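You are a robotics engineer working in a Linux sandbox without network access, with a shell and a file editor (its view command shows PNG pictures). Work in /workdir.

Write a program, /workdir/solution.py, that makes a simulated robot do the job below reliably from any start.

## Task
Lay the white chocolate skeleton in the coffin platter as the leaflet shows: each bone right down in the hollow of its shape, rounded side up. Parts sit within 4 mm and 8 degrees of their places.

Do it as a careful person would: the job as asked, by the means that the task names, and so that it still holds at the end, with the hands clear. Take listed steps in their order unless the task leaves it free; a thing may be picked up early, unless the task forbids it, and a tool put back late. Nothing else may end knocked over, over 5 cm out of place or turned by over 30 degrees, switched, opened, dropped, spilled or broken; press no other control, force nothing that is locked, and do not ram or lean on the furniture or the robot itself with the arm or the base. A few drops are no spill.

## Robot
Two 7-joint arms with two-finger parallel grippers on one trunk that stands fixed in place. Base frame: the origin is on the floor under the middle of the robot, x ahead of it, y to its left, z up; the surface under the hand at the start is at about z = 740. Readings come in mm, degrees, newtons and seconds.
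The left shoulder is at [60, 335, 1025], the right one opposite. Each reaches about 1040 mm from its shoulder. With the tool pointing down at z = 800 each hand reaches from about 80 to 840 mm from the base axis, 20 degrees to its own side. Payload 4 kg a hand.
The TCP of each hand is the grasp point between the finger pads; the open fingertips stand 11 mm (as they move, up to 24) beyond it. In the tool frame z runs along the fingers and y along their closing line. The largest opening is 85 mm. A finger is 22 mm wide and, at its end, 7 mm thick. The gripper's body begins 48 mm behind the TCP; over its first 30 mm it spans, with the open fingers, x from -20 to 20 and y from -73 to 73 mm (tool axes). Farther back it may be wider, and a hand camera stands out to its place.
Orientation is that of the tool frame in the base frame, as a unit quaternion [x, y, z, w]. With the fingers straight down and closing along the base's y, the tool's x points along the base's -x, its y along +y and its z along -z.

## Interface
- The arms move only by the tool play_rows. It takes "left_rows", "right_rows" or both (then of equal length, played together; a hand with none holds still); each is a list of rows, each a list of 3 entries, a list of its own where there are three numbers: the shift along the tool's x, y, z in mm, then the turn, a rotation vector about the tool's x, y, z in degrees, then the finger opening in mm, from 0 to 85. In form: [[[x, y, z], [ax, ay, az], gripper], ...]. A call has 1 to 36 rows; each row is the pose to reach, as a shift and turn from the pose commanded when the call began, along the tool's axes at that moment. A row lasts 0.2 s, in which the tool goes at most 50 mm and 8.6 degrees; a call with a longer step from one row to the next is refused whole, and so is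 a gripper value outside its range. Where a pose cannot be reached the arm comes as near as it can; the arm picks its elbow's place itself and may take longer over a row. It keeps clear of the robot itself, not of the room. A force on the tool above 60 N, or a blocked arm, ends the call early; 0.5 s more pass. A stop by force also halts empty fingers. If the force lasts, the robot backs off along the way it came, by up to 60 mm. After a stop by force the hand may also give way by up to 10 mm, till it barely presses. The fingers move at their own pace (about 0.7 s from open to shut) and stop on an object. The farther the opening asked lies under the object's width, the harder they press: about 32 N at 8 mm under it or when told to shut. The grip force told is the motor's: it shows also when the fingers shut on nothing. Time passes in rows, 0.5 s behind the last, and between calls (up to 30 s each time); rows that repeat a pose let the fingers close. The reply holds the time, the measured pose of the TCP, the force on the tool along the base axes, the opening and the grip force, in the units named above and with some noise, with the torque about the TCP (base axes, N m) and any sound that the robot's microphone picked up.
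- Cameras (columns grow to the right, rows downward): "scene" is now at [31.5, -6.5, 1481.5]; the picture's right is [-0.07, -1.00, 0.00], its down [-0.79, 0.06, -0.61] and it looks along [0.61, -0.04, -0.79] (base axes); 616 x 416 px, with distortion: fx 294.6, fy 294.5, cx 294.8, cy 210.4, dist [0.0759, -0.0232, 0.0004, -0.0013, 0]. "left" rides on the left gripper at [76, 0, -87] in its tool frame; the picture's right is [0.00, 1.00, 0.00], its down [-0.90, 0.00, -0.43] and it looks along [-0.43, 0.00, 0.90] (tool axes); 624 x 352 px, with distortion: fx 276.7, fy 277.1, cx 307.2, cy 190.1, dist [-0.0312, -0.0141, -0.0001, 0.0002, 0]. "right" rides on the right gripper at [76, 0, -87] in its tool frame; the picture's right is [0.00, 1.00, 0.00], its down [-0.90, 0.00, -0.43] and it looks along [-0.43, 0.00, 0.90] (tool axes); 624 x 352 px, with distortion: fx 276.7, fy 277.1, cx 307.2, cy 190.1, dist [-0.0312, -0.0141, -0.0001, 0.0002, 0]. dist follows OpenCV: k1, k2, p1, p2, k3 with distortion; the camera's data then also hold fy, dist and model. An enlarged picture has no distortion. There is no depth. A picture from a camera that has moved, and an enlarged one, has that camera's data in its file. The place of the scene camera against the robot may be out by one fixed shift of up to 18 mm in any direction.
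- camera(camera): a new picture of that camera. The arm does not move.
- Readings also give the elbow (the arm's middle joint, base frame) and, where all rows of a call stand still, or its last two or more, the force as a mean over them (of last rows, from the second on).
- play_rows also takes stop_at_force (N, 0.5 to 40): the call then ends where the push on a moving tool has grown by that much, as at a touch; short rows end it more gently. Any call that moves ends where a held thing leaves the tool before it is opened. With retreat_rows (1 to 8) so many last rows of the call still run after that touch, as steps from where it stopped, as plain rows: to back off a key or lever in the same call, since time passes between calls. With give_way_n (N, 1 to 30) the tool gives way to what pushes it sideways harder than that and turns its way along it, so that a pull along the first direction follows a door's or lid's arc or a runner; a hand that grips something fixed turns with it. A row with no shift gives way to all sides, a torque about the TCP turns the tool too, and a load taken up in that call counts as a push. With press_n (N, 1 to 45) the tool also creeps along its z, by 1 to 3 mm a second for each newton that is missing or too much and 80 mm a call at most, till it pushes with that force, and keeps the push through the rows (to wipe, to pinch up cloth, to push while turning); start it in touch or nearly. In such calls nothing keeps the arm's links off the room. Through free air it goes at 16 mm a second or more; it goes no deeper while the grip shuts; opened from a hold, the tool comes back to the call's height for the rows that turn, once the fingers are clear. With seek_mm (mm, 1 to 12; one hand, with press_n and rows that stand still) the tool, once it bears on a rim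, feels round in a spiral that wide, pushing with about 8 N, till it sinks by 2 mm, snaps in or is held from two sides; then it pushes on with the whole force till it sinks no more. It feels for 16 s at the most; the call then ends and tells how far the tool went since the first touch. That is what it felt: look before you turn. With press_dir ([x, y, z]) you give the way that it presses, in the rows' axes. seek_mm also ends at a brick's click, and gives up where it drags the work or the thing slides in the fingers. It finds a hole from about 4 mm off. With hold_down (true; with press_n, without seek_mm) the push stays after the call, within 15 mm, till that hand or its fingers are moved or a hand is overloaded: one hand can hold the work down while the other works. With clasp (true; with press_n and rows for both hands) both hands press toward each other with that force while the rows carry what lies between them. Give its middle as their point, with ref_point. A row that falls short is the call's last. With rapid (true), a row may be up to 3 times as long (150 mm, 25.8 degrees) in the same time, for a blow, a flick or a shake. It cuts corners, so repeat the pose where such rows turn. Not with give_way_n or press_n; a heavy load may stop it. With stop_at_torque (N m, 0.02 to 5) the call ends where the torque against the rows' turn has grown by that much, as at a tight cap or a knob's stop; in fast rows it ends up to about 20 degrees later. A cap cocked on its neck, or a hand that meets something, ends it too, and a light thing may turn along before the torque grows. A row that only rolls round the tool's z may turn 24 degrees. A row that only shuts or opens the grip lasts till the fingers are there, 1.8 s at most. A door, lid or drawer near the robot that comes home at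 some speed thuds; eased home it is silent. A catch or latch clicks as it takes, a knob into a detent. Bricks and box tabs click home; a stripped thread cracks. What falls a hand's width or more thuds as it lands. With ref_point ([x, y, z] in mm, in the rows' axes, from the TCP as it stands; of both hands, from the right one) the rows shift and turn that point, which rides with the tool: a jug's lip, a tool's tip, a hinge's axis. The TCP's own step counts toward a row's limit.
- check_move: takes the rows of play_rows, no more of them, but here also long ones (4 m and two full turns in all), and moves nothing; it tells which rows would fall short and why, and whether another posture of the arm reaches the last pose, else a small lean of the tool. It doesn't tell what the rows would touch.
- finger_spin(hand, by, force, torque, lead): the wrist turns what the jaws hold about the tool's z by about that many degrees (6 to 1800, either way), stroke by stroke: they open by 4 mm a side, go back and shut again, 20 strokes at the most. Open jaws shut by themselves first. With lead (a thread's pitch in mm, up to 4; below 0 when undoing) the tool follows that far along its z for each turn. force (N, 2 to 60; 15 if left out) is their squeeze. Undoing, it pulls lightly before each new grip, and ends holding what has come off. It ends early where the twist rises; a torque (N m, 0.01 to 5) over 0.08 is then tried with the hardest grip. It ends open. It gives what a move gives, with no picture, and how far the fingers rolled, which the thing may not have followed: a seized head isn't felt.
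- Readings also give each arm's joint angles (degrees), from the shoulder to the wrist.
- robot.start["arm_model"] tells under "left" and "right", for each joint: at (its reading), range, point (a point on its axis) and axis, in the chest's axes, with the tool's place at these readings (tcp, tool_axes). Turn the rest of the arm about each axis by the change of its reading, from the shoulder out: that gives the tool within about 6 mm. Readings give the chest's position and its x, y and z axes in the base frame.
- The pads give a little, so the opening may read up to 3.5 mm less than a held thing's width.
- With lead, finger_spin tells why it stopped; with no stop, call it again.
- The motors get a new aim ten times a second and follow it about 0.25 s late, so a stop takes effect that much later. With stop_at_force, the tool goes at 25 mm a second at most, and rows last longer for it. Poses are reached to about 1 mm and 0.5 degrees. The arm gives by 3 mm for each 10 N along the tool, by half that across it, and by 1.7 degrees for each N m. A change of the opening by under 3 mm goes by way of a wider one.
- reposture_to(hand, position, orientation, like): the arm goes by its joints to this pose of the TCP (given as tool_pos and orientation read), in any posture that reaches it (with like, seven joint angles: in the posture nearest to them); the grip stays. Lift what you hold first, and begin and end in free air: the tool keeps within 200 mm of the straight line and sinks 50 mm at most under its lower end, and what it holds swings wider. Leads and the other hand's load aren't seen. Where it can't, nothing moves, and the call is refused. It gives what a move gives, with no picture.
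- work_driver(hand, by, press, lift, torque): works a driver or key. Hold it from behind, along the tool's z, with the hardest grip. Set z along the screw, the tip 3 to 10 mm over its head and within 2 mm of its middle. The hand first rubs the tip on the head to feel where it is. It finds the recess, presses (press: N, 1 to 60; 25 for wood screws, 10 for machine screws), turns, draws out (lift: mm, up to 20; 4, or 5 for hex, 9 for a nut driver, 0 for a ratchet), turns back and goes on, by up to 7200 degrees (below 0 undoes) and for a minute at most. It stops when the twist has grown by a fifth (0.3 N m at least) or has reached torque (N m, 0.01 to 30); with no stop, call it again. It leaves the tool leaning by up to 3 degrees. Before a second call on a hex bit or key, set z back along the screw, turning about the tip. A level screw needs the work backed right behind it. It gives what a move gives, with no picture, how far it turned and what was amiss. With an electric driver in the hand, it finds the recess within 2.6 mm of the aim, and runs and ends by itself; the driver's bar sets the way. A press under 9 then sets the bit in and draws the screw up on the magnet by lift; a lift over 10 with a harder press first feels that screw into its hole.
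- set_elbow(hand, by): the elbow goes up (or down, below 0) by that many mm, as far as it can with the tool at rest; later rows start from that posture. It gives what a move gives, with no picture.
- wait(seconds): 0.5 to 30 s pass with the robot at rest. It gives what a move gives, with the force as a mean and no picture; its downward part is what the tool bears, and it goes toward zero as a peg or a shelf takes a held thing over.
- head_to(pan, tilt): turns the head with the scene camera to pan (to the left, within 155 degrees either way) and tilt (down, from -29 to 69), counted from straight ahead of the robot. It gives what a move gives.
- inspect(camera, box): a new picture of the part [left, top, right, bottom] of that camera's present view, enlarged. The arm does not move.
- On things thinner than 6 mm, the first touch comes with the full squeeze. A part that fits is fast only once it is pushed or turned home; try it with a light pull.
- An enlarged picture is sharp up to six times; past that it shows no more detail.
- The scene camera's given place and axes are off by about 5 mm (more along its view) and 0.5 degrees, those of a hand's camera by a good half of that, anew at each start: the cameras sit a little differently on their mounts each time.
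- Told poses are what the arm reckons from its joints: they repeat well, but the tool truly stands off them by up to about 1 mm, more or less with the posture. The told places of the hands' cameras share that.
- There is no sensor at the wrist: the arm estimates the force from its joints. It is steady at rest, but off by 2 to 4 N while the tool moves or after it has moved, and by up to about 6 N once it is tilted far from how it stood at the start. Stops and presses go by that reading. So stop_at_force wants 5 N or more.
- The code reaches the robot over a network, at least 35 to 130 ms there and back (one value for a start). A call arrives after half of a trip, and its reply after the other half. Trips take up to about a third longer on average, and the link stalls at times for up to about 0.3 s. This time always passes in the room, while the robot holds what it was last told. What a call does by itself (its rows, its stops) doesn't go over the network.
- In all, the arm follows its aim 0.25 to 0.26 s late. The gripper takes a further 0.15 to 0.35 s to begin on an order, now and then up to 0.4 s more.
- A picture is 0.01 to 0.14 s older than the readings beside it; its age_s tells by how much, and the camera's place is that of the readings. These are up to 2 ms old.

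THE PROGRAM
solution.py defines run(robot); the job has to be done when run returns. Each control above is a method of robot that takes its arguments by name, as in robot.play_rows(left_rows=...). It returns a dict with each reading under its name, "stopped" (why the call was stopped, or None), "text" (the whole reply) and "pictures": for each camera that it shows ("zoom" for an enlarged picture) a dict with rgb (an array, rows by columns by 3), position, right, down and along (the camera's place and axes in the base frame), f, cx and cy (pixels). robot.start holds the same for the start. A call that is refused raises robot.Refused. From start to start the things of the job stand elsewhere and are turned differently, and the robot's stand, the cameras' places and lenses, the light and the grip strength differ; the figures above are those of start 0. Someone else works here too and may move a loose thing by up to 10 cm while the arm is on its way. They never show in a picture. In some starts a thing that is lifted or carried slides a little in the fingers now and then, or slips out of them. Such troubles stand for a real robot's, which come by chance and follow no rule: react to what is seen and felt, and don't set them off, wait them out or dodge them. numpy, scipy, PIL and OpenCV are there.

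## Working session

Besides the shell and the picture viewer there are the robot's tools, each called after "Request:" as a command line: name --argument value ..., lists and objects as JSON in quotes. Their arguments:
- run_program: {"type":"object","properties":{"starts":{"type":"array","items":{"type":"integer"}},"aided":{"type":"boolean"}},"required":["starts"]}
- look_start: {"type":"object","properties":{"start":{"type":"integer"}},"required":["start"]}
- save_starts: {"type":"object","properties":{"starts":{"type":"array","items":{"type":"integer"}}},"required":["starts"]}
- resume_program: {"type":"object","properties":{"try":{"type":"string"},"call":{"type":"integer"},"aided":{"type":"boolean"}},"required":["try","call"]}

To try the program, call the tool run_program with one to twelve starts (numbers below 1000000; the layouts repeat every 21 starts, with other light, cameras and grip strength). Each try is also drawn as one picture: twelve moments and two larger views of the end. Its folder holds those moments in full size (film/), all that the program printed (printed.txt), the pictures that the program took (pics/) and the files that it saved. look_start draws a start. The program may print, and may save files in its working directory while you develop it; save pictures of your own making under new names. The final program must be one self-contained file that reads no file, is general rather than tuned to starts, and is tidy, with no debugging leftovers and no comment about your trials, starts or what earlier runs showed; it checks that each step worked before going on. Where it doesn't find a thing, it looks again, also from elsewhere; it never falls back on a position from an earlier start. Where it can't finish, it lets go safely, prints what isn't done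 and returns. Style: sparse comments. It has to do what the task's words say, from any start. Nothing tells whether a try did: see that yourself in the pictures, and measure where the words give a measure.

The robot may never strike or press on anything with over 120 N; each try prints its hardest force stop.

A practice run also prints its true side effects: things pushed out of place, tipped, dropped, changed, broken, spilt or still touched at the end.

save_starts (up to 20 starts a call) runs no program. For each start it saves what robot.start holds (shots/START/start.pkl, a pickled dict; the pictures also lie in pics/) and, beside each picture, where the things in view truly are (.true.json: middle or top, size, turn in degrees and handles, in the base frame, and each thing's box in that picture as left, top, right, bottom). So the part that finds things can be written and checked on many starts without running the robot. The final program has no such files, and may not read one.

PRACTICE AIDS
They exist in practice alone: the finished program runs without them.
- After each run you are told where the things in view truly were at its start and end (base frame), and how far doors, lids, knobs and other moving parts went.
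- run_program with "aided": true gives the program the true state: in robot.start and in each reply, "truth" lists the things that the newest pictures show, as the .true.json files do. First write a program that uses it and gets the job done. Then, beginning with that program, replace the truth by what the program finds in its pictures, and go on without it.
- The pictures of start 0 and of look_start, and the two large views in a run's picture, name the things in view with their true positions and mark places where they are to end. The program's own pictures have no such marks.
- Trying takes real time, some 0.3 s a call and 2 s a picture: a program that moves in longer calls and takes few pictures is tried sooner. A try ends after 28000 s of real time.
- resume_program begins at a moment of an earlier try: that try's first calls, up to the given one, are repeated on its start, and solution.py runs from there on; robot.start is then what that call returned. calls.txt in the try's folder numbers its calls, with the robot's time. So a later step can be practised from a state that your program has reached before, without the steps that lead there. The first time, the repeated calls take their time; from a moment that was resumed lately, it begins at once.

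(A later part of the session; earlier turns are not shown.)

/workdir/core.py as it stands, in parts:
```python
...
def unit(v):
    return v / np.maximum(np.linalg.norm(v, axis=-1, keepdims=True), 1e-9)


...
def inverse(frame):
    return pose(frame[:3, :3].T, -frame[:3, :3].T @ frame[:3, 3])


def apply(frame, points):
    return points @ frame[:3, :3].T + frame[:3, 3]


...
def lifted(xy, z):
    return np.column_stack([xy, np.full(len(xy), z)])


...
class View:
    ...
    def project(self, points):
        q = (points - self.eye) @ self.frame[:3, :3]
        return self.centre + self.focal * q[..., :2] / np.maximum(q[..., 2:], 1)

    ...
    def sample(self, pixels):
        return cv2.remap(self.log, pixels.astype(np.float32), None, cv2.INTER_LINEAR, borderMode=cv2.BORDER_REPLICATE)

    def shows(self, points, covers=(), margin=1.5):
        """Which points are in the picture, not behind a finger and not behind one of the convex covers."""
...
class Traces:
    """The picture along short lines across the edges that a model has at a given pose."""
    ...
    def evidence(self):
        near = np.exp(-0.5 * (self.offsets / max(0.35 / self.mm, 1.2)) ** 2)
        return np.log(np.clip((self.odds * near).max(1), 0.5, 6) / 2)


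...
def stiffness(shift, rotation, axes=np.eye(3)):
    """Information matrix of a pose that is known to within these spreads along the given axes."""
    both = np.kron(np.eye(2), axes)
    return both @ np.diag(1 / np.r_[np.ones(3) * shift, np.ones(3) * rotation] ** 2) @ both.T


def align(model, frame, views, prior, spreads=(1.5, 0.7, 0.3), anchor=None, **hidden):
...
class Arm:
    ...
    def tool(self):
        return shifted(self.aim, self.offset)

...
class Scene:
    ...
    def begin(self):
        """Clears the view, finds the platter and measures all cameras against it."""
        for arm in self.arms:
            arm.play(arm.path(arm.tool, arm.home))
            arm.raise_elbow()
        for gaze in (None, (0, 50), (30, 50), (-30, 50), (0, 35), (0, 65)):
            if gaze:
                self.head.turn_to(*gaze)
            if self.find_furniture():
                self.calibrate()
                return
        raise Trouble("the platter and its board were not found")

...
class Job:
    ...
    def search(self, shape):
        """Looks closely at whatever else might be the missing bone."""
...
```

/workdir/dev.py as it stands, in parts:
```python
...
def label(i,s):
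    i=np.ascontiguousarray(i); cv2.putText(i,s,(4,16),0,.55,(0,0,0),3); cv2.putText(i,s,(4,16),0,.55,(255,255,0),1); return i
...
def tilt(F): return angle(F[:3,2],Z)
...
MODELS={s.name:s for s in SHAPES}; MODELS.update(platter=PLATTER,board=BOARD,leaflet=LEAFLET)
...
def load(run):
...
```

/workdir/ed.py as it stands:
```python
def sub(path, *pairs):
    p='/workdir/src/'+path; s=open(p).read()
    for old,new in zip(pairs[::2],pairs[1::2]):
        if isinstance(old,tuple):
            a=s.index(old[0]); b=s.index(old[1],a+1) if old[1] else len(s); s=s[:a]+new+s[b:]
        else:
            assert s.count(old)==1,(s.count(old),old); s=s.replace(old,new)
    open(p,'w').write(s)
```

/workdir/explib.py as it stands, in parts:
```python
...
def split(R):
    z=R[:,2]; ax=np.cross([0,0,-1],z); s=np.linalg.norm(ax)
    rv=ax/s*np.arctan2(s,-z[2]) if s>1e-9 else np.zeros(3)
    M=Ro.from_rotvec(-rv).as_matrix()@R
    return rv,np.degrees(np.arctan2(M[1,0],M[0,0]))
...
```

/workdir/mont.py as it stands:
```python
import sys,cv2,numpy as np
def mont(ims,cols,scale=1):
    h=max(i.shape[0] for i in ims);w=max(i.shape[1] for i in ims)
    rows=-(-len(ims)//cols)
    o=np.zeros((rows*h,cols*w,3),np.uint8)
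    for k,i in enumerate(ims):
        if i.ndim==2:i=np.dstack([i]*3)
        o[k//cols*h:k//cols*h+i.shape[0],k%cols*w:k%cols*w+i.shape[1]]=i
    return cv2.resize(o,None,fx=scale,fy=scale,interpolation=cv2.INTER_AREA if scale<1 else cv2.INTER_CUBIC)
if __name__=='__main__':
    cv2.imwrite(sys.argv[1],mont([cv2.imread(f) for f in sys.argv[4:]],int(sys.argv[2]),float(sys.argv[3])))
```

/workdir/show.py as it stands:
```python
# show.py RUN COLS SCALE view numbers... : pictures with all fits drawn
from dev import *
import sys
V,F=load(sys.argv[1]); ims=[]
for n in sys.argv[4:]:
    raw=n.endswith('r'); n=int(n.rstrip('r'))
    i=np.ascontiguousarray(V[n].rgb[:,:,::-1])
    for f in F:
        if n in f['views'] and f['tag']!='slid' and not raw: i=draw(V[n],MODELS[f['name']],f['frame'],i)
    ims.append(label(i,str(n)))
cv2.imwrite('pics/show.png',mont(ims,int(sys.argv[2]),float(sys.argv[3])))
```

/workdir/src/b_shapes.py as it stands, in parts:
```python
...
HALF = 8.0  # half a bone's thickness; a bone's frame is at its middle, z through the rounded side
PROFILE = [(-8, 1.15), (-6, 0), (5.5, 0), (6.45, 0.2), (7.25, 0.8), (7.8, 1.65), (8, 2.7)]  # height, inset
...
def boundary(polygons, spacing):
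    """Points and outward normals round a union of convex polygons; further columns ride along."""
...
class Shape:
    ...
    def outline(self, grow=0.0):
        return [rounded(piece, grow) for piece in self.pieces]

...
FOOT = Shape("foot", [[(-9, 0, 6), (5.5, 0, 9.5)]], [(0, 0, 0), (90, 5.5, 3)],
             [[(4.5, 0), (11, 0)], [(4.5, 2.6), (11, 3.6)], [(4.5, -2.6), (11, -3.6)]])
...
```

View /workdir/runs/010_start19/film.png

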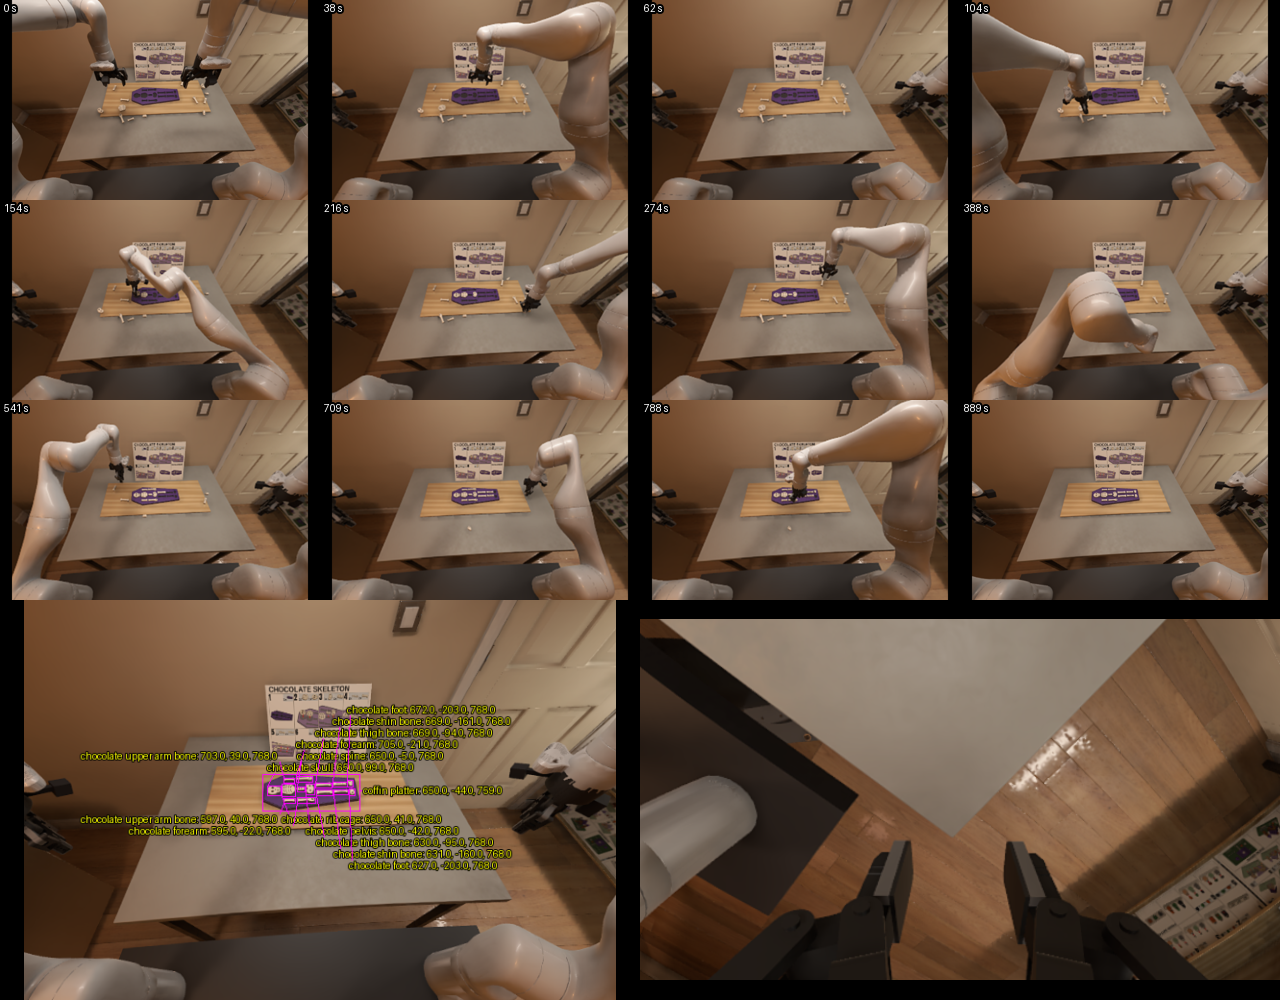

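```bash
cd /workdir && cp -r src src_v2; ls runs/010_start19 runs/010_start19/film; tail -3 runs/010_start19/printed.txt | cut -c1-200; for s in 16 11 19; do tail -1 runs/010_start$s/dbg.txt; done; grep -h -B4 TROUBLE runs/010_start11/dbg.txt runs/010_start19/dbg.txt | cut -c1-250; du -sh runs/010_start19; df -h . | tail -1
```

```text
runs/010_start19:
calls.txt
dbg.txt
film
film.png
pics
printed.txt
solution.py
views.pkl

runs/010_start19/film:
00_0s.png
01_38s.png
02_62s.png
03_104s.png
04_154s.png
05_216s.png
06_274s.png
07_388s.png
08_541s.png
09_709s.png
10_788s.png
11_889s.png
Looking again: the foot is not where it was
Looking again: the foot is not where it was
The skeleton is laid in the platter.
520 c404 END
553 c437 END
731 c586 END
213 c147 FIT examine [57, 56, 58] upper arm bone [381.9   5.9 748.4] yaw -60.2 tilt 77.5 score 268/312 share 0.94 2nd 224 | TRUE ok [1.9 0.9 0.4] 120.0 90
213 c147 plan upper arm bone left width 43.9 gap 6 cost 32.06 hold [ 0.    0.   20.66] pick 29.85 [-19.68  34.82   0.  ] place [367.41  -1.53 765.46] 30.0 [ 18.77 -32.51   0.  ] False
216 c148 left play 31 [392.5   12.04 787.1 ] [-0.2   0.96 -0.5   0.17  0.15 -0.09] [ 23.4  55.7   0.   83.7 -32.7  71.  -33.8] [ 0.  -0.8  0.1] 56.0 0.1 242.3 None []
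217 c149 FIT pregrasp [59] upper arm bone [382.    6.  749.5] yaw -60.8 tilt 77.6 score -3/104 share 0.53 step [ 0.33  0.22 -0.   -0.03  0.   -0.52] | TRUE ok [2.  1.  1.5] 120.0 90
217 c149 TROUBLE the upper arm bone has moved
--
79 c43 FIT pregrasp [25] rib cage [542.2 203.  760.1] yaw 16.4 tilt 0.2 score 348/335 share 0.98 step [-0.34 -0.09  0.02 -0.18  0.01  0.1 ] | TRUE ok [0.2 1.  0.1] 17.0 0
81 c44 left play 8 [542.68 202.6  779.39] [ 0.42 -0.1  -0.39  0.14  0.18  0.23] [  21.6   44.5   11.1   94.9  -11.4   41.9 -111.6] [-0.5  0.3  1.6] 62.4 0.0 76.3 None []
82 c45 left play 2 [542.68 202.6  779.39] [ 0.62 -0.1  -0.09  0.16  0.02 -0.27] [  21.6   44.5   11.    94.9  -11.3   41.8 -111.2] [-0.4  0.5  1.1] 50.1 17.8 77.9 None []
84 c46 left play 4 [542.77 202.59 801.38] [ 0.33 -0.29  0.12  0.07 -0.07 -0.23] [  20.8   42.1    9.8   94.3   -9.2   44.3 -113. ] [ 0.3 -0.1  0.3] 45.1 0.1 79.9 stopped in row 4 (left hand): the held thing left the tool; the commanded pose is now th
84 c46 TROUBLE the rib cage did not come up
--
546 c421 right play 4 [393.11 -18.06 874.11] [-0.21  0.16 -0.41  0.1  -0.06  0.1 ] [ 27.   33.4 -24.   98.7  16.7  51.4  61.7] [ 0.8  0.  -0.3] 42.3 0.1 672.3 None []
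547 c423 right play 4 [306.18 -67.5  874.08] [-0.28 -0.   -0.08  0.    0.    0.2 ] [ 26.7  23.5 -26.3 116.6  15.1  43.1  57.6] [ 0.2  0.5 -0.5] 42.3 0.1 673.8 None []
548 c424 FIT examine [154, 153, 155] board [646.6 -40.8 752.1] yaw -90.3 tilt 0.0 score 21/42 share 0.83
549 c424 FIT examine [154, 153, 155] foot [376.3   9.7 748.1] yaw 36.7 tilt 0.0 score 71/318 share 0.63 2nd 3 | TRUE ok [-0.7 -0.3  0.1] 37.0 0
549 c424 TROUBLE the foot is not where it was
--
581 c451 right play 8 [ 655.51 -451.86  767.45] [-0.21 -0.24  0.25 -0.21  0.27  0.18] [  4.2  59.6  33.7  69.3 -33.   60.7 -71.7] [ 0.2 -0.8 -0.8] 31.6 0.1 708.9 None []
582 c452 right play 2 [ 655.51 -451.86  767.45] [-0.31 -0.24  0.35 -0.27 -0.21  0.18] [  4.2  59.2  33.6  70.1 -33.2  59.8 -71.4] [-0.1 -0.3 -0.5] 18.8 15.5 710.2 None []
583 c453 right play 4 [ 655.45 -451.89  789.5 ] [ 0.25 -0.41  0.8  -0.23 -0.18  0.15] [  4.4  57.5  34.2  69.2 -32.3  62.2 -72.1] [ 0.   1.3 -1. ] 18.8 16.0 711.6 None []
586 c454 right play 36 [398.59 -20.8  819.2 ] [ 181.71 -305.     -0.9    -0.17    0.03  170.36] [ 10.3  42.9  16.6  89.4 -14.7  49.7 -14.3] [ 0.2  0.3 -1.8] 14.3 0.0 715.0 stopped in row 14 (right hand): the held thing left the tool; the commanded po
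586 c454 TROUBLE stopped in row 14 (right hand): the held thing left the tool; the commanded pose is now the measured one
--
634 c497 right play 4 [392.69 -12.69 870.74] [0.71 0.19 0.36 0.1  0.2  0.02] [ 25.   34.9 -28.   97.8  19.5  52.2  65.6] [-1.3  0.8  0. ] 42.0 0.1 773.3 None []
635 c499 right play 4 [473.32  46.58 870.75] [ 0.98  0.12 -0.15  0.1   0.2   0.02] [ 28.1  45.9 -26.5  75.7  20.7  63.2  69.4] [-0.3  0.5 -0.7] 42.0 0.1 774.8 None []
636 c500 FIT examine [190, 189, 191] board [646.  -41.6 752.1] yaw -90.3 tilt 0.0 score 27/40 share 1.0
636 c500 FIT examine [190, 189, 191] foot [376.3   9.1 748.3] yaw 33.2 tilt 10.8 score 106/315 share 0.71 2nd 38 | TRUE ok [-0.7 -0.9  0.3] 37.0 0
636 c500 TROUBLE the foot is not where it was
--
659 c520 right play 4 [393.33 -12.16 870.79] [ 0.57  0.26 -0.69  0.05  0.1  -0.12] [ 25.9  34.8 -26.7  97.7  18.8  52.   66.9] [ 0.3 -1.  -0.6] 42.0 0.1 800.9 None []
660 c522 right play 4 [473.14  48.2  870.73] [ 0.26  0.   -0.03  0.05  0.1  -0.12] [ 28.9  45.7 -25.3  75.6  19.9  63.1  70.6] [-0.8  1.  -0.8] 42.0 0.0 802.5 None []
661 c523 FIT examine [203, 202, 204] board [646.1 -42.  752.1] yaw -90.3 tilt 0.0 score 24/38 share 1.0
662 c523 FIT examine [203, 202, 204] foot [376.    9.6 748.3] yaw 35.9 tilt 0.0 score 108/318 share 0.71 2nd 33 | TRUE ok [-1.  -0.4  0.3] 37.0 0
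662 c523 TROUBLE the foot is not where it was
136M	runs/010_start19
/dev/vda        252G  2.1G   80G   3% /
```

```bash
cd /workdir && python3 show.py 010_start19 3 0.85 153r 154r 155r 153 154 155 && cp pics/show.png pics/a.png && python3 show.py 010_start11 3 0.85 56r 57r 59r 56 57 59 && python3 mont.py pics/show.png 1 1 pics/a.png pics/show.png
```

```text
(no output)
```

View /workdir/pics/show.png

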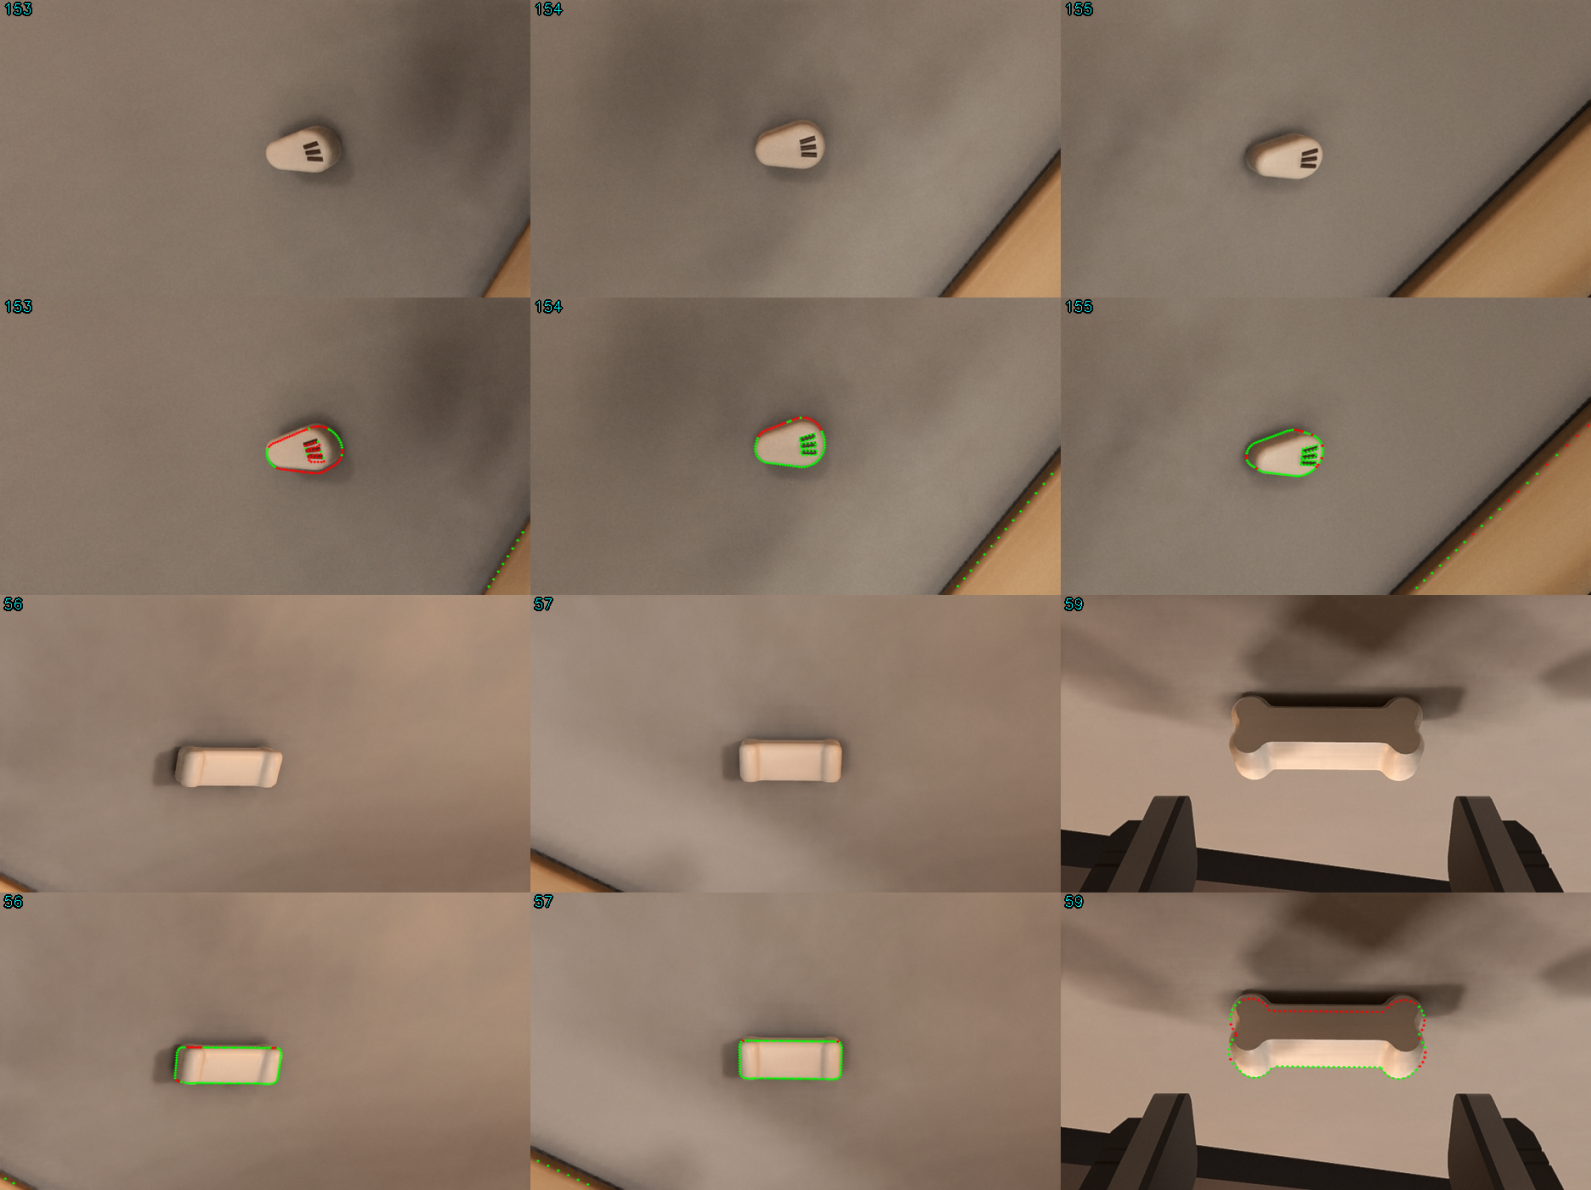

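```bash
cd /workdir && cat > stat.py <<'E'
E
rm stat.py; cat > odd.py <<'E'
# odd.py RUNGLOB... : noteworthy log lines
import sys,re,glob,numpy as np
def arr(l,k):
    m=re.search(k+r' \[([^\]]*)\]',l); return np.array(m.group(1).split(),float)
for g in sys.argv[1:]:
  for d in sorted(glob.glob('runs/'+g)):
    print('==',d)
    for l in open(d+'/dbg.txt'):
        l=re.sub(r' +',' ',l.rstrip()).replace('[ ','['); w=l.split(); show=False
        if len(w)<3: continue
        if w[2]=='FIT':
            tag=w[3]; sh=float(re.search(r'share ([\d.]+)',l).group(1)); sc=float(re.search(r'score (-?\d+)',l).group(1))
            if ' board ' in l: show=tag=='survey' and sh<.6
            elif tag=='examine':
                m=re.search(r'2nd (-?\d+)',l); t=float(re.search(r'tilt ([\d.]+)',l).group(1))
                show=sh<.8 or (m and float(m.group(1))>.85*sc) or 'WRONG' in l or ('TRUE' in l and abs(t-float(w[-1]))>5)
            elif tag=='pregrasp': show=sh<.65 or np.abs(arr(l,'step')).max()>1.5
            elif tag=='held': show=sh<.72 or np.abs(arr(l,'step')/[1,1,1,2,2,2]).max()>1.6; held=sc; hs=show
            elif tag=='slid': show=hs or sc>held*1.15+5
            elif tag=='hover': show=sh<.85 or np.abs(arr(l,'step')).max()>2.2
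            elif tag=='check': show=sh<.85 or ('seat' in l and np.abs(arr(l,'seat')/[1.6,1.6,1.2,3,3,4]).max()>1)
            elif tag in('calibrate','survey'): show=sh<.8
        elif 'play' in w[3:4]:
            show=not l.endswith('None []')
            if show: l=' '.join(w[:14])+' ...'+l[l.find('stopped') if 'stopped' in l else -90:][:90]
        elif w[2] in('TROUBLE','REFUSED','Traceback') or 'Error' in l: show=True
        if show: print(l[:int(230)])
E
python3 odd.py '010*' | cut -c1-200 | head -70
```

```text
== runs/010_start11
190 c130 FIT examine [52, 51, 53] upper arm bone [450.7 124.8 748.2] yaw -88.6 tilt 180.0 score 307/530 share 0.79 2nd 281 | TRUE ok [0.7 0.8 0.2] -89.0 180
213 c147 FIT examine [57, 56, 58] upper arm bone [381.9 5.9 748.4] yaw -60.2 tilt 77.5 score 268/312 share 0.94 2nd 224 | TRUE ok [1.9 0.9 0.4] 120.0 90
217 c149 FIT pregrasp [59] upper arm bone [382. 6. 749.5] yaw -60.8 tilt 77.6 score -3/104 share 0.53 step [0.33 0.22 -0. -0.03 0. -0.52] | TRUE ok [2. 1. 1.5] 120.0 90
217 c149 TROUBLE the upper arm bone has moved
242 c168 FIT examine [72, 71, 73] upper arm bone [381.1 5.5 748.5] yaw 119.9 tilt 90.0 score 365/368 share 0.97 2nd 338 | TRUE ok [1.1 0.5 0.5] 120.0 90
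309 c218 right play 7 [383.2 -3.43 770.92] [0.4 0.43 2.48 0.15 -0.14 0. ...stopped in row 7 (right hand): the force on the tool changed by as much as was asked; the 
== runs/010_start16
109 c67 right play 23 [649.82 99.7 812.38] [-36.12 -380.2 7.22 -1.97 1.07 -108.96] ...stopped in row 7 (right hand): the held thing left the tool; the commanded pose is now the
109 c67 TROUBLE stopped in row 7 (right hand): the held thing left the tool; the commanded pose is now the measured one
206 c135 right play 20 [649.76 -5.1 813.96] [-72.76 -190. 7.04 0.51 -0.17 64.41] ...stopped in row 11 (right hand): the held thing left the tool; the commanded pose is now th
206 c135 TROUBLE stopped in row 11 (right hand): the held thing left the tool; the commanded pose is now the measured one
== runs/010_start19
84 c46 left play 4 [542.77 202.59 801.38] [0.33 -0.29 0.12 0.07 -0.07 -0.23] ...stopped in row 4 (left hand): the held thing left the tool; the commanded pose is now the 
84 c46 TROUBLE the rib cage did not come up
296 c208 FIT examine [85, 84, 86] upper arm bone [835.7 -349.6 748.8] yaw -49.6 tilt 88.9 score 180/280 share 0.85 2nd 171 | TRUE ok [-0.3 0.4 0.8] -50.0 90
302 c214 FIT examine [88, 87, 89] upper arm bone [835.6 -349.6 748.4] yaw 129.7 tilt 90.0 score 211/325 share 0.91 2nd 202 | TRUE ok [-0.4 0.4 0.4] -50.0 90
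315 c221 FIT held [91] upper arm bone [383.7 -25.1 771.9] yaw 129.1 tilt 90.0 score -3/67 share 0.55 step [0.64 -1.16 -0. -0.02 -0.2 0.57] | TRUE ok [0.7 -0.1 0.9] -52.0 104
315 c221 FIT slid [91] upper arm bone [382.4 -25.2 770.9] yaw 132.5 tilt 90.2 score -7/79 share 0.48 step [-0.05 -0.04 1.04 -0.29 -2.55 -2.79] | TRUE ok [-0.6 -0.2 -0.1] -52.0 104
328 c233 FIT examine [93, 92, 94] upper arm bone [379.9 -26.7 747.9] yaw 128.7 tilt 79.2 score 235/318 share 0.9 2nd 229 | TRUE ok [-0.1 0.3 -0.1] -50.0 90
337 c240 FIT slid [96] upper arm bone [382.8 -25. 771.2] yaw 120.7 tilt 11.1 score 71/80 share 0.93 step [-0.71 -0.08 0.27 0.23 10.76 -1.37] | TRUE ok [-1.2 0. -0.8] -60.0 11
387 c282 FIT slid [109] forearm [595.2 -19.7 790.8] yaw -90.7 tilt 3.8 score 102/99 share 0.96 step [1.26 -0.28 0.65 -0.03 3.51 0.43] | TRUE ok [-0.8 1.3 1.8] -90.0 4
484 c368 FIT held [137] shin bone [667.3 -157.7 790.5] yaw -90.9 tilt 0.3 score 99/97 share 0.98 step [1.96 -0.22 0.06 -0. 0.32 0.41] | TRUE ok [-0.7 2.3 2.5] -91.0 0
484 c368 FIT slid [137] shin bone [667.3 -158.3 789.1] yaw -90.9 tilt 0.7 score 106/97 share 1.0 step [1.34 -0.19 1.51 -0.01 0.74 0.43] | TRUE ok [-0.7 1.7 1.1] -91.0 0
526 c405 FIT examine [148, 147, 149] foot [471.1 41.8 748.9] yaw -97.5 tilt 79.4 score 98/227 share 0.73 2nd 93 | TRUE ok [-1.9 -0.2 0.9] -98.0 90
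537 c412 FIT held [151] foot [378.4 5.3 772.9] yaw 29.3 tilt 20.4 score 6/54 share 0.61 step [0.59 -0.21 -0. -0.03 0.3 0.93] | TRUE ok [-1.6 0.3 -0.1] 31.0 31
537 c412 FIT slid [151] foot [378.4 5.4 772.5] yaw 29.3 tilt 29.9 score 58/81 share 0.85 step [1.03 -0.21 0.24 -0.09 9.81 0.83] | TRUE ok [-1.6 0.4 -0.5] 31.0 31
549 c424 FIT examine [154, 153, 155] foot [376.3 9.7 748.1] yaw 36.7 tilt 0.0 score 71/318 share 0.63 2nd 3 | TRUE ok [-0.7 -0.3 0.1] 37.0 0
549 c424 TROUBLE the foot is not where it was
563 c436 FIT examine [162, 161, 163] thigh bone [630.1 -94.9 766.3] yaw -90.2 tilt 3.3 score 206/447 share 0.75 2nd 38 | TRUE ok [0.1 0.1 -1.7] 90.0 0
564 c436 FIT examine [162, 161, 163] thigh bone [669.1 -94.5 766.4] yaw 89.4 tilt 5.6 score 188/460 share 0.71 2nd -1 | TRUE ok [0.1 -0.5 -1.6] 90.0 0
576 c448 FIT examine [168, 167, 169] foot [654.2 -457.3 748.6] yaw 75.9 tilt 0.0 score 184/316 share 0.79 2nd 83 | TRUE ok [0.2 -0.3 0.6] 76.0 0
586 c454 right play 36 [398.59 -20.8 819.2 ] [181.71 -305. -0.9 -0.17 0.03 ...stopped in row 14 (right hand): the held thing left the tool; the commanded pose is now th
586 c454 TROUBLE stopped in row 14 (right hand): the held thing left the tool; the commanded pose is now the measured one
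600 c467 FIT examine [177, 176, 178] thigh bone [630. -94.7 766.3] yaw -90.1 tilt 2.9 score 212/447 share 0.75 2nd 26 | TRUE ok [0. 0.3 -1.7] 90.0 0
602 c467 FIT examine [177, 176, 178] thigh bone [669.1 -94.4 766.3] yaw -90.6 tilt 5.7 score 192/458 share 0.74 2nd -24 | TRUE ok [0.1 -0.4 -1.7] 90.0 0
607 c473 FIT examine [180, 179, 181] foot [612.1 -380.8 760.1] yaw 114.0 tilt 0.0 score 129/315 share 0.73 2nd 65 | TRUE ok [0.1 0.2 0.1] 116.0 0
624 c488 FIT check [184, 185] foot [670.9 -204. 768.2] yaw -2.8 tilt 0.6 score 52/146 share 0.71 seat [0.95 -0.8 -0.04 -0.31 -0.51 -2.46] | TRUE ok [-1.1 -1. 0.2] 1.0 0
636 c500 FIT examine [190, 189, 191] foot [376.3 9.1 748.3] yaw 33.2 tilt 10.8 score 106/315 share 0.71 2nd 38 | TRUE ok [-0.7 -0.9 0.3] 37.0 0
636 c500 TROUBLE the foot is not where it was
650 c511 FIT examine [197, 196, 198] thigh bone [630.1 -94.9 766.6] yaw 89.8 tilt 2.8 score 196/449 share 0.73 2nd 26 | TRUE ok [0.1 0.1 -1.4] 90.0 0
651 c511 FIT examine [197, 196, 198] thigh bone [669.1 -94.6 766.7] yaw 89.5 tilt 6.2 score 203/460 share 0.78 2nd 5 | TRUE ok [0.1 -0.6 -1.3] 90.0 0
662 c523 FIT examine [203, 202, 204] foot [376. 9.6 748.3] yaw 35.9 tilt 0.0 score 108/318 share 0.71 2nd 33 | TRUE ok [-1. -0.4 0.3] 37.0 0
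662 c523 TROUBLE the foot is not where it was
675 c534 FIT examine [210, 209, 211] thigh bone [630.2 -94.8 766.8] yaw 89.8 tilt 3.2 score 227/448 share 0.75 2nd 66 | TRUE ok [0.2 0.2 -1.2] 90.0 0
676 c534 FIT examine [210, 209, 211] thigh bone [668.7 -94.5 767.4] yaw -90.4 tilt 0.0 score 203/455 share 0.74 2nd -6 | TRUE ok [-0.3 -0.5 -0.6] 90.0 0
687 c546 FIT examine [216, 215, 217] foot [376. 9.7 747.8] yaw 36.2 tilt 0.0 score 137/318 share 0.74 2nd 51 | TRUE ok [-1. -0.3 -0.2] 37.0 0
706 c561 FIT check [220, 221] foot [626.5 -203.2 768.4] yaw 175.6 tilt 0.8 score 38/147 share 0.67 seat [-0.38 -0.18 0.18 -0.59 0.43 -4.08] | TRUE ok [-0.5 -0.2 0.4] -180.0 0
711 c567 FIT examine [223, 222, 224] foot [626.7 -203. 768.6] yaw 178.2 tilt 4.3 score 137/316 share 0.76 2nd 46 | TRUE ok [-0.3 0. 0.6] -180.0 0
718 c572 FIT check [225, 226] rib cage [651. 41.9 766.8] yaw -90.4 tilt 1.8 score 482/571 share 0.9 seat [0.91 0.55 -1.56 1.86 -0.34 -0.22] | TRUE ok [1. 0.9 -1.2] -90.0 0
718 c572 FIT check [225, 226] upper arm bone [703.3 38.8 769.2] yaw -91.3 tilt 1.3 score 96/154 share 0.84 seat [1.81 -0.18 0.88 0.4 -1.21 -1.11] | TRUE ok [0.3 -0.2 1.2] 90.0 0
727 c581 FIT check [229, 230] shin bone [668.8 -160. 766.4] yaw -90.5 tilt 0.1 score 152/213 share 0.9 seat [0.1 0.44 -1.3 -0.03 -0.04 -0.24] | TRUE ok [-0.2 1. -1.6] -90.0 0
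727 c581 FIT check [229, 230] thigh bone [630.3 -93.2 766.4] yaw 89.6 tilt 2.7 score 96/166 share 0.81 seat [-1.53 -0.35 -1.22 2.58 0.92 -0.16] | TRUE ok [0.3 1.8 -1.6] 90.0 0
729 c585 FIT check [231, 232] shin bone [669.2 -161.6 766. ] yaw -90.8 tilt 1.4 score 148/213 share 0.87 seat [1.56 0.57 -1.54 0.24 -1.31 -0.56] | TRUE ok [0.2 -0.6 -2. ] -90.0 0
729 c585 FIT check [231, 232] shin bone [630.7 -158.3 766. ] yaw 89.4 tilt 0.8 score 158/210 share 0.87 seat [-1.64 0.02 -1.55 -0.51 0.66 -0.33] | TRUE ok [-0.3 1.7 -2. ] 90.0 0
729 c585 FIT check [231, 232] foot [670.6 -203.2 769. ] yaw 1.7 tilt 1.3 score 80/151 share 0.81 seat [0.15 -1.43 1.46 -1.13 -0.71 1.98] | TRUE ok [-1.4 -0.2 1. ] 1.0 0
```

```bash
cd /workdir && cat >> dev.py <<'E'
def crop(v,frame,rad,size=400,model=None,aspect=1.0):
    c=v.project(frame[None,:3,3])[0]; r=rad*v.focal/((frame[:3,3]-v.eye)@v.frame[:3,2]); k=size/2/r
    M=np.array([[k,0,size/2-k*c[0]],[0,k,size*aspect/2-k*c[1]]])
    i=cv2.warpAffine(v.rgb[:,:,::-1],M,(size,int(size*aspect)),flags=cv2.INTER_CUBIC)
    if model is not None:
        t=Traces(v,model,frame,3.0)
        if t.count:
            for p,e in zip(t.pixels,t.evidence()): cv2.circle(i,tuple(((M@np.r_[p,1])*16).astype(int).tolist()),18,(0,255,0) if e>0 else (0,0,255),-1,cv2.LINE_AA,4)
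    return i
E
python3 - <<'E'
from dev import *
ims=[]
V,F=load('010_start11')
fs=[f for f in F if f['tag']=='examine' and f['name'] in('upper arm bone',)]
for f in [fs[0],fs[-2],fs[-1]]:
    for n in f['views']+[max(f['views'])+1]: ims.append(label(crop(V[n],f['frame'],30,400,aspect=.7),f"{n} T{tilt(f['frame']):.0f}"))
f=[f for f in F if f['tag']=='examine' and f['name']=='foot'][0]
for n in f['views']+[max(f['views'])+1]: ims.append(label(crop(V[n],f['frame'],25,400,FOOT,aspect=.7),f"{n}"))
cv2.imwrite('pics/show.png',mont(ims,4))
E
```

```text
(no output)
```

View /workdir/pics/show.png

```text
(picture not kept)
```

```bash
cd /workdir
grep -A9 calibrated runs/010_start19/dbg.txt | cut -c1-200; python3 - <<'E'
from dev import *
for run in ['010_start19','010_start11']:
  V,F=load(run); k=0
  for f in F:
    if f['tag']=='examine' and f['name'] in ('foot','skull','rib cage','pelvis','spine'):
        m=MODELS[f['name']]; vs=[V[n] for n in sorted(f['views'])]; o=[]
        for v in vs:
            g=align(m,f['frame'],[v],stiffness((3,3,.01),.01),(1,.5,.3,.3)); R=v.tool[:3,:3]
            o.append(f"lat{(R.T@(v.eye-f['frame'][:3,3]))[1]:5.0f} {(R.T@(g.frame[:3,3]-f['frame'][:3,3]))[:2]} {g.share:.2f}")
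        k+=1
        if k<11: print(f['name'][:4],f['frame'][:2,3].round(),' | '.join(o))
E
```

```text
33 c22 calibrated [649.83 -43.81 766.11] -90.31 [ 1.58  0.93 -0.38 -0.13 -0.34  0.12] [-1.21  0.24  2.14 -0.55 -0.26 -0.08] [-13.13  -1.86  12.55  -0.27   0.09  -0.16]
33 c22   misfit 2 [-0.04 -0.02  0.04  0.05 -0.01  0.04]
33 c22   misfit 0 [ 0.68  0.12  0.01 -0.11 -0.2  -0.02]
33 c22   misfit 0 [ 0.63  0.31  0.14 -0.29  0.06  0.01]
33 c22   misfit 0 [ 0.72  0.    0.26 -0.1   0.17 -0.01]
33 c22   misfit 0 [ 1.29 -0.29 -0.09 -0.07  0.13  0.01]
33 c22   misfit 1 [-0.92  0.28 -0.01 -0.02 -0.15 -0.02]
34 c22   misfit 1 [-0.66  0.01 -0.04  0.04  0.4  -0.01]
34 c22   misfit 1 [-0.51 -0.04 -0.12 -0.01  0.37 -0.  ]
34 c22   misfit 1 [-0.91 -0.13  0.39 -0.45  0.02  0.  ]
rib  [543. 203.] lat  -97 [-0.83 -0.11] 0.88 | lat    3 [-0.04  0.06] 0.96 | lat  103 [ 0.57 -0.04] 0.97
rib  [542. 202.] lat  -97 [-0.68  0.02] 0.86 | lat    3 [ 0.07 -0.03] 0.96 | lat  103 [1.03 0.05] 0.97
skul [ 736. -451.] lat  103 [ 0.32 -0.  ] 1.00 | lat    3 [-0.12 -0.  ] 1.00 | lat  -97 [-1.25  0.07] 1.00
pelv [526. 349.] lat  101 [ 0.57 -0.08] 0.93 | lat    1 [-0.06  0.1 ] 0.99 | lat  -99 [-0.77 -0.06] 0.84
spin [ 475. -375.] lat  100 [ 0.91 -0.26] 0.99 | lat    0 [ 0.05 -0.04] 1.00 | lat -101 [-0.69  0.12] 1.00
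spin [384. -25.] lat  101 [0.46 0.07] 0.96 | lat    2 [ 0.01 -0.08] 1.00 | lat  -98 [-0.53  0.05] 0.97
foot [471.  42.] lat   97 [ 0.72 -0.04] 0.89 | lat   -2 [-0.05  0.07] 1.00 | lat -102 [-0.94 -0.  ] 0.94
foot [376.  10.] lat   99 [ 1.35 -0.24] 1.00 | lat   -1 [0.22 0.  ] 0.79 | lat -101 [-0.33 -0.08] 0.95
foot [ 654. -457.] lat  -99 [-0.46 -0.04] 0.93 | lat    1 [0.12 0.07] 0.99 | lat  101 [ 0.89 -0.  ] 0.96
foot [ 612. -381.] lat  -99 [-0.55 -0.07] 0.93 | lat    1 [0.18 0.13] 1.00 | lat  101 [ 1.02 -0.07] 0.84
rib  [475. 238.] lat -101 [-0.07  0.  ] 0.98 | lat   -1 [0.03 0.03] 0.98 | lat   99 [ 0.04 -0.03] 0.98
skul [ 665. -403.] lat   99 [-0.15  0.05] 0.99 | lat   -1 [ 0.11 -0.11] 1.00 | lat -101 [0.01 0.06] 0.98
pelv [710. 380.] lat  -98 [-0.1   0.02] 0.97 | lat    1 [-0.06  0.02] 1.00 | lat  100 [ 0.19 -0.07] 0.97
spin [ 804. -134.] lat   99 [ 0.1  -0.14] 0.92 | lat   -1 [-0.02  0.21] 0.94 | lat -100 [-0.09 -0.1 ] 0.96
foot [ 443. -292.] lat   96 [ 0.21 -0.06] 0.96 | lat   -3 [-0.15  0.06] 0.95 | lat -103 [-0.03 -0.12] 0.93
foot [578. 327.] lat -100 [-0.39 -0.11] 0.93 | lat    0 [0.02 0.23] 1.00 | lat  100 [ 0.3  -0.18] 0.87
```

```bash
cd /workdir && cat > t9.py <<'E'
from dev import *
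import sys,glob
def crisp(shape,frame,views):
    """sharpness of the border between the visible face and the walls"""
    num=den=cnt=0; profs=[]
    pts,nor=boundary(shape.outline(-PROFILE[0][1]),1.0)
    for v in views:
        eye=apply(inverse(frame),v.eye); side=np.sign(eye[2])
        P=lifted(pts,side*HALF); N=lifted(nor,0); ray=unit(eye-P)
        ok=((ray*N).sum(1)>0.2)&(side*ray[:,2]>0.35)&v.shows(apply(frame,P))
        if ok.sum()<3: continue
        P,N,ray=P[ok],N[ok],ray[ok]; T=np.cross(N,Z); A=unit(np.cross(ray,T)); A*=np.sign((A*N).sum(1))[:,None]
        t=np.arange(-2.5,2.51,.1)
        prof=sum(v.sample(v.project(apply(frame,P[:,None]+t[None,:,None]*A[:,None]+b*T[:,None]))).mean(-1) for b in(-.35,0,.35))/3
        step=prof[:,:-6]-prof[:,6:]   # over 0.6mm
        sharp=np.abs(step[:,7:-7])-np.maximum(np.abs(step[:,:-14]),np.abs(step[:,14:]))
        k=sharp.shape[1]//2
        a=sharp[:,k-9:k+10].max(1); b=np.ptp(prof[:,8:-8],axis=1)
        profs.append(round(a.sum()/b.sum(),2)); num+=a.sum(); den+=b.sum(); cnt+=len(a)
    return num/max(den,1e-6),cnt,den/max(cnt,1),[float(round(float(p),2)) for p in profs]
if __name__=='__main__':
 for g in sys.argv[1:]:
  for d in sorted(glob.glob('runs/'+g)):
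    V,F=load(d[5:])
    for f in F:
        if f['tag'] in('examine','pregrasp') and f['name'] in('upper arm bone','thigh bone') and f['frame'][2,3]<764:
            vs=[V[n] for n in f['views']]; T=[t for t in vs[0].truth if f['name'] in t['name']]
            t=min(T,key=lambda t:np.linalg.norm(t['centre']-f['frame'][:3,3]))['tilt'] if T else -1
            r=crisp(MODELS[f['name']],f['frame'],vs)
            print(d[5:],f['tag'][:3],f['views'][0],f['name'][:5],t,round(tilt(f['frame'])),f'{r[0]:.2f} n{r[1]} c{r[2]:.2f}',r[3])
E
python3 t9.py '010*'
```

```text
010_start11 exa 52 upper 180 180 0.28 n96 c0.36 [0.02, 0.3, 0.26]
010_start11 pre 54 upper 180 180 0.47 n52 c0.36 [0.47]
010_start11 exa 57 upper 90 78 0.00 n0 c0.00 []
010_start11 pre 59 upper 90 78 0.00 n0 c0.00 []
010_start11 exa 72 upper 90 90 0.34 n102 c0.58 [0.52, 0.13]
010_start11 pre 74 upper 90 90 0.00 n0 c0.00 []
010_start11 exa 77 upper 0 0 -0.01 n90 c0.43 [-0.0, -0.01]
010_start11 pre 79 upper 0 0 0.11 n25 c0.26 [0.11]
010_start11 exa 84 upper 24 24 0.02 n86 c0.34 [0.02, 0.03, 0.03]
010_start11 pre 86 upper 24 24 0.15 n6 c0.28 [0.15]
010_start11 exa 90 upper 0 0 -0.01 n98 c0.43 [0.06, -0.01, -0.02]
010_start11 pre 92 upper 0 0 0.13 n25 c0.29 [0.13]
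010_start11 exa 111 thigh 0 0 -0.02 n151 c0.41 [-0.01, -0.03, -0.01]
010_start11 pre 113 thigh 0 0 0.03 n30 c0.24 [0.03]
010_start11 exa 118 thigh 0 0 -0.04 n167 c0.26 [-0.06, -0.02, -0.03]
010_start11 pre 120 thigh 0 0 0.07 n19 c0.38 [0.07]
010_start16 exa 77 upper 0 0 -0.04 n99 c0.47 [-0.01, -0.04, -0.04]
010_start16 pre 79 upper 0 0 0.16 n48 c0.14 [0.16]
010_start16 exa 84 upper 0 0 -0.03 n114 c0.42 [-0.05, -0.03, -0.03]
010_start16 pre 86 upper 0 0 0.09 n21 c0.35 [0.09]
010_start16 exa 105 thigh 0 0 -0.01 n141 c0.47 [0.03, -0.01, -0.02]
010_start16 pre 107 thigh 0 0 0.02 n30 c0.34 [0.02]
010_start16 exa 112 thigh 0 0 0.02 n134 c0.45 [0.03, 0.01]
010_start16 pre 114 thigh 0 0 0.07 n22 c0.27 [0.07]
010_start19 exa 72 thigh 0 0 0.01 n134 c0.39 [0.01, 0.01]
010_start19 exa 75 upper 0 0 0.01 n101 c0.48 [0.06, 0.0, 0.02]
010_start19 exa 78 upper 0 0 0.02 n98 c0.50 [0.04, 0.03, -0.0]
010_start19 pre 80 upper 0 0 0.26 n25 c0.19 [0.26]
010_start19 exa 85 upper 90 89 0.00 n0 c0.00 []
010_start19 exa 88 upper 90 90 0.00 n0 c0.00 []
010_start19 pre 90 upper 90 90 0.00 n0 c0.00 []
010_start19 exa 93 upper 90 79 0.00 n0 c0.00 []
010_start19 pre 95 upper 90 79 0.00 n0 c0.00 []
010_start19 exa 99 upper 0 0 0.01 n90 c0.49 [0.03, -0.02]
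010_start19 pre 101 upper 0 0 0.15 n24 c0.19 [0.15]
010_start19 exa 120 thigh 0 0 0.02 n135 c0.39 [0.02, 0.02]
010_start19 pre 122 thigh 0 0 0.08 n19 c0.28 [0.08]
010_start19 exa 127 thigh 0 0 -0.02 n141 c0.45 [-0.03, -0.02, -0.01]
010_start19 pre 129 thigh 0 0 0.06 n19 c0.43 [0.06]
```

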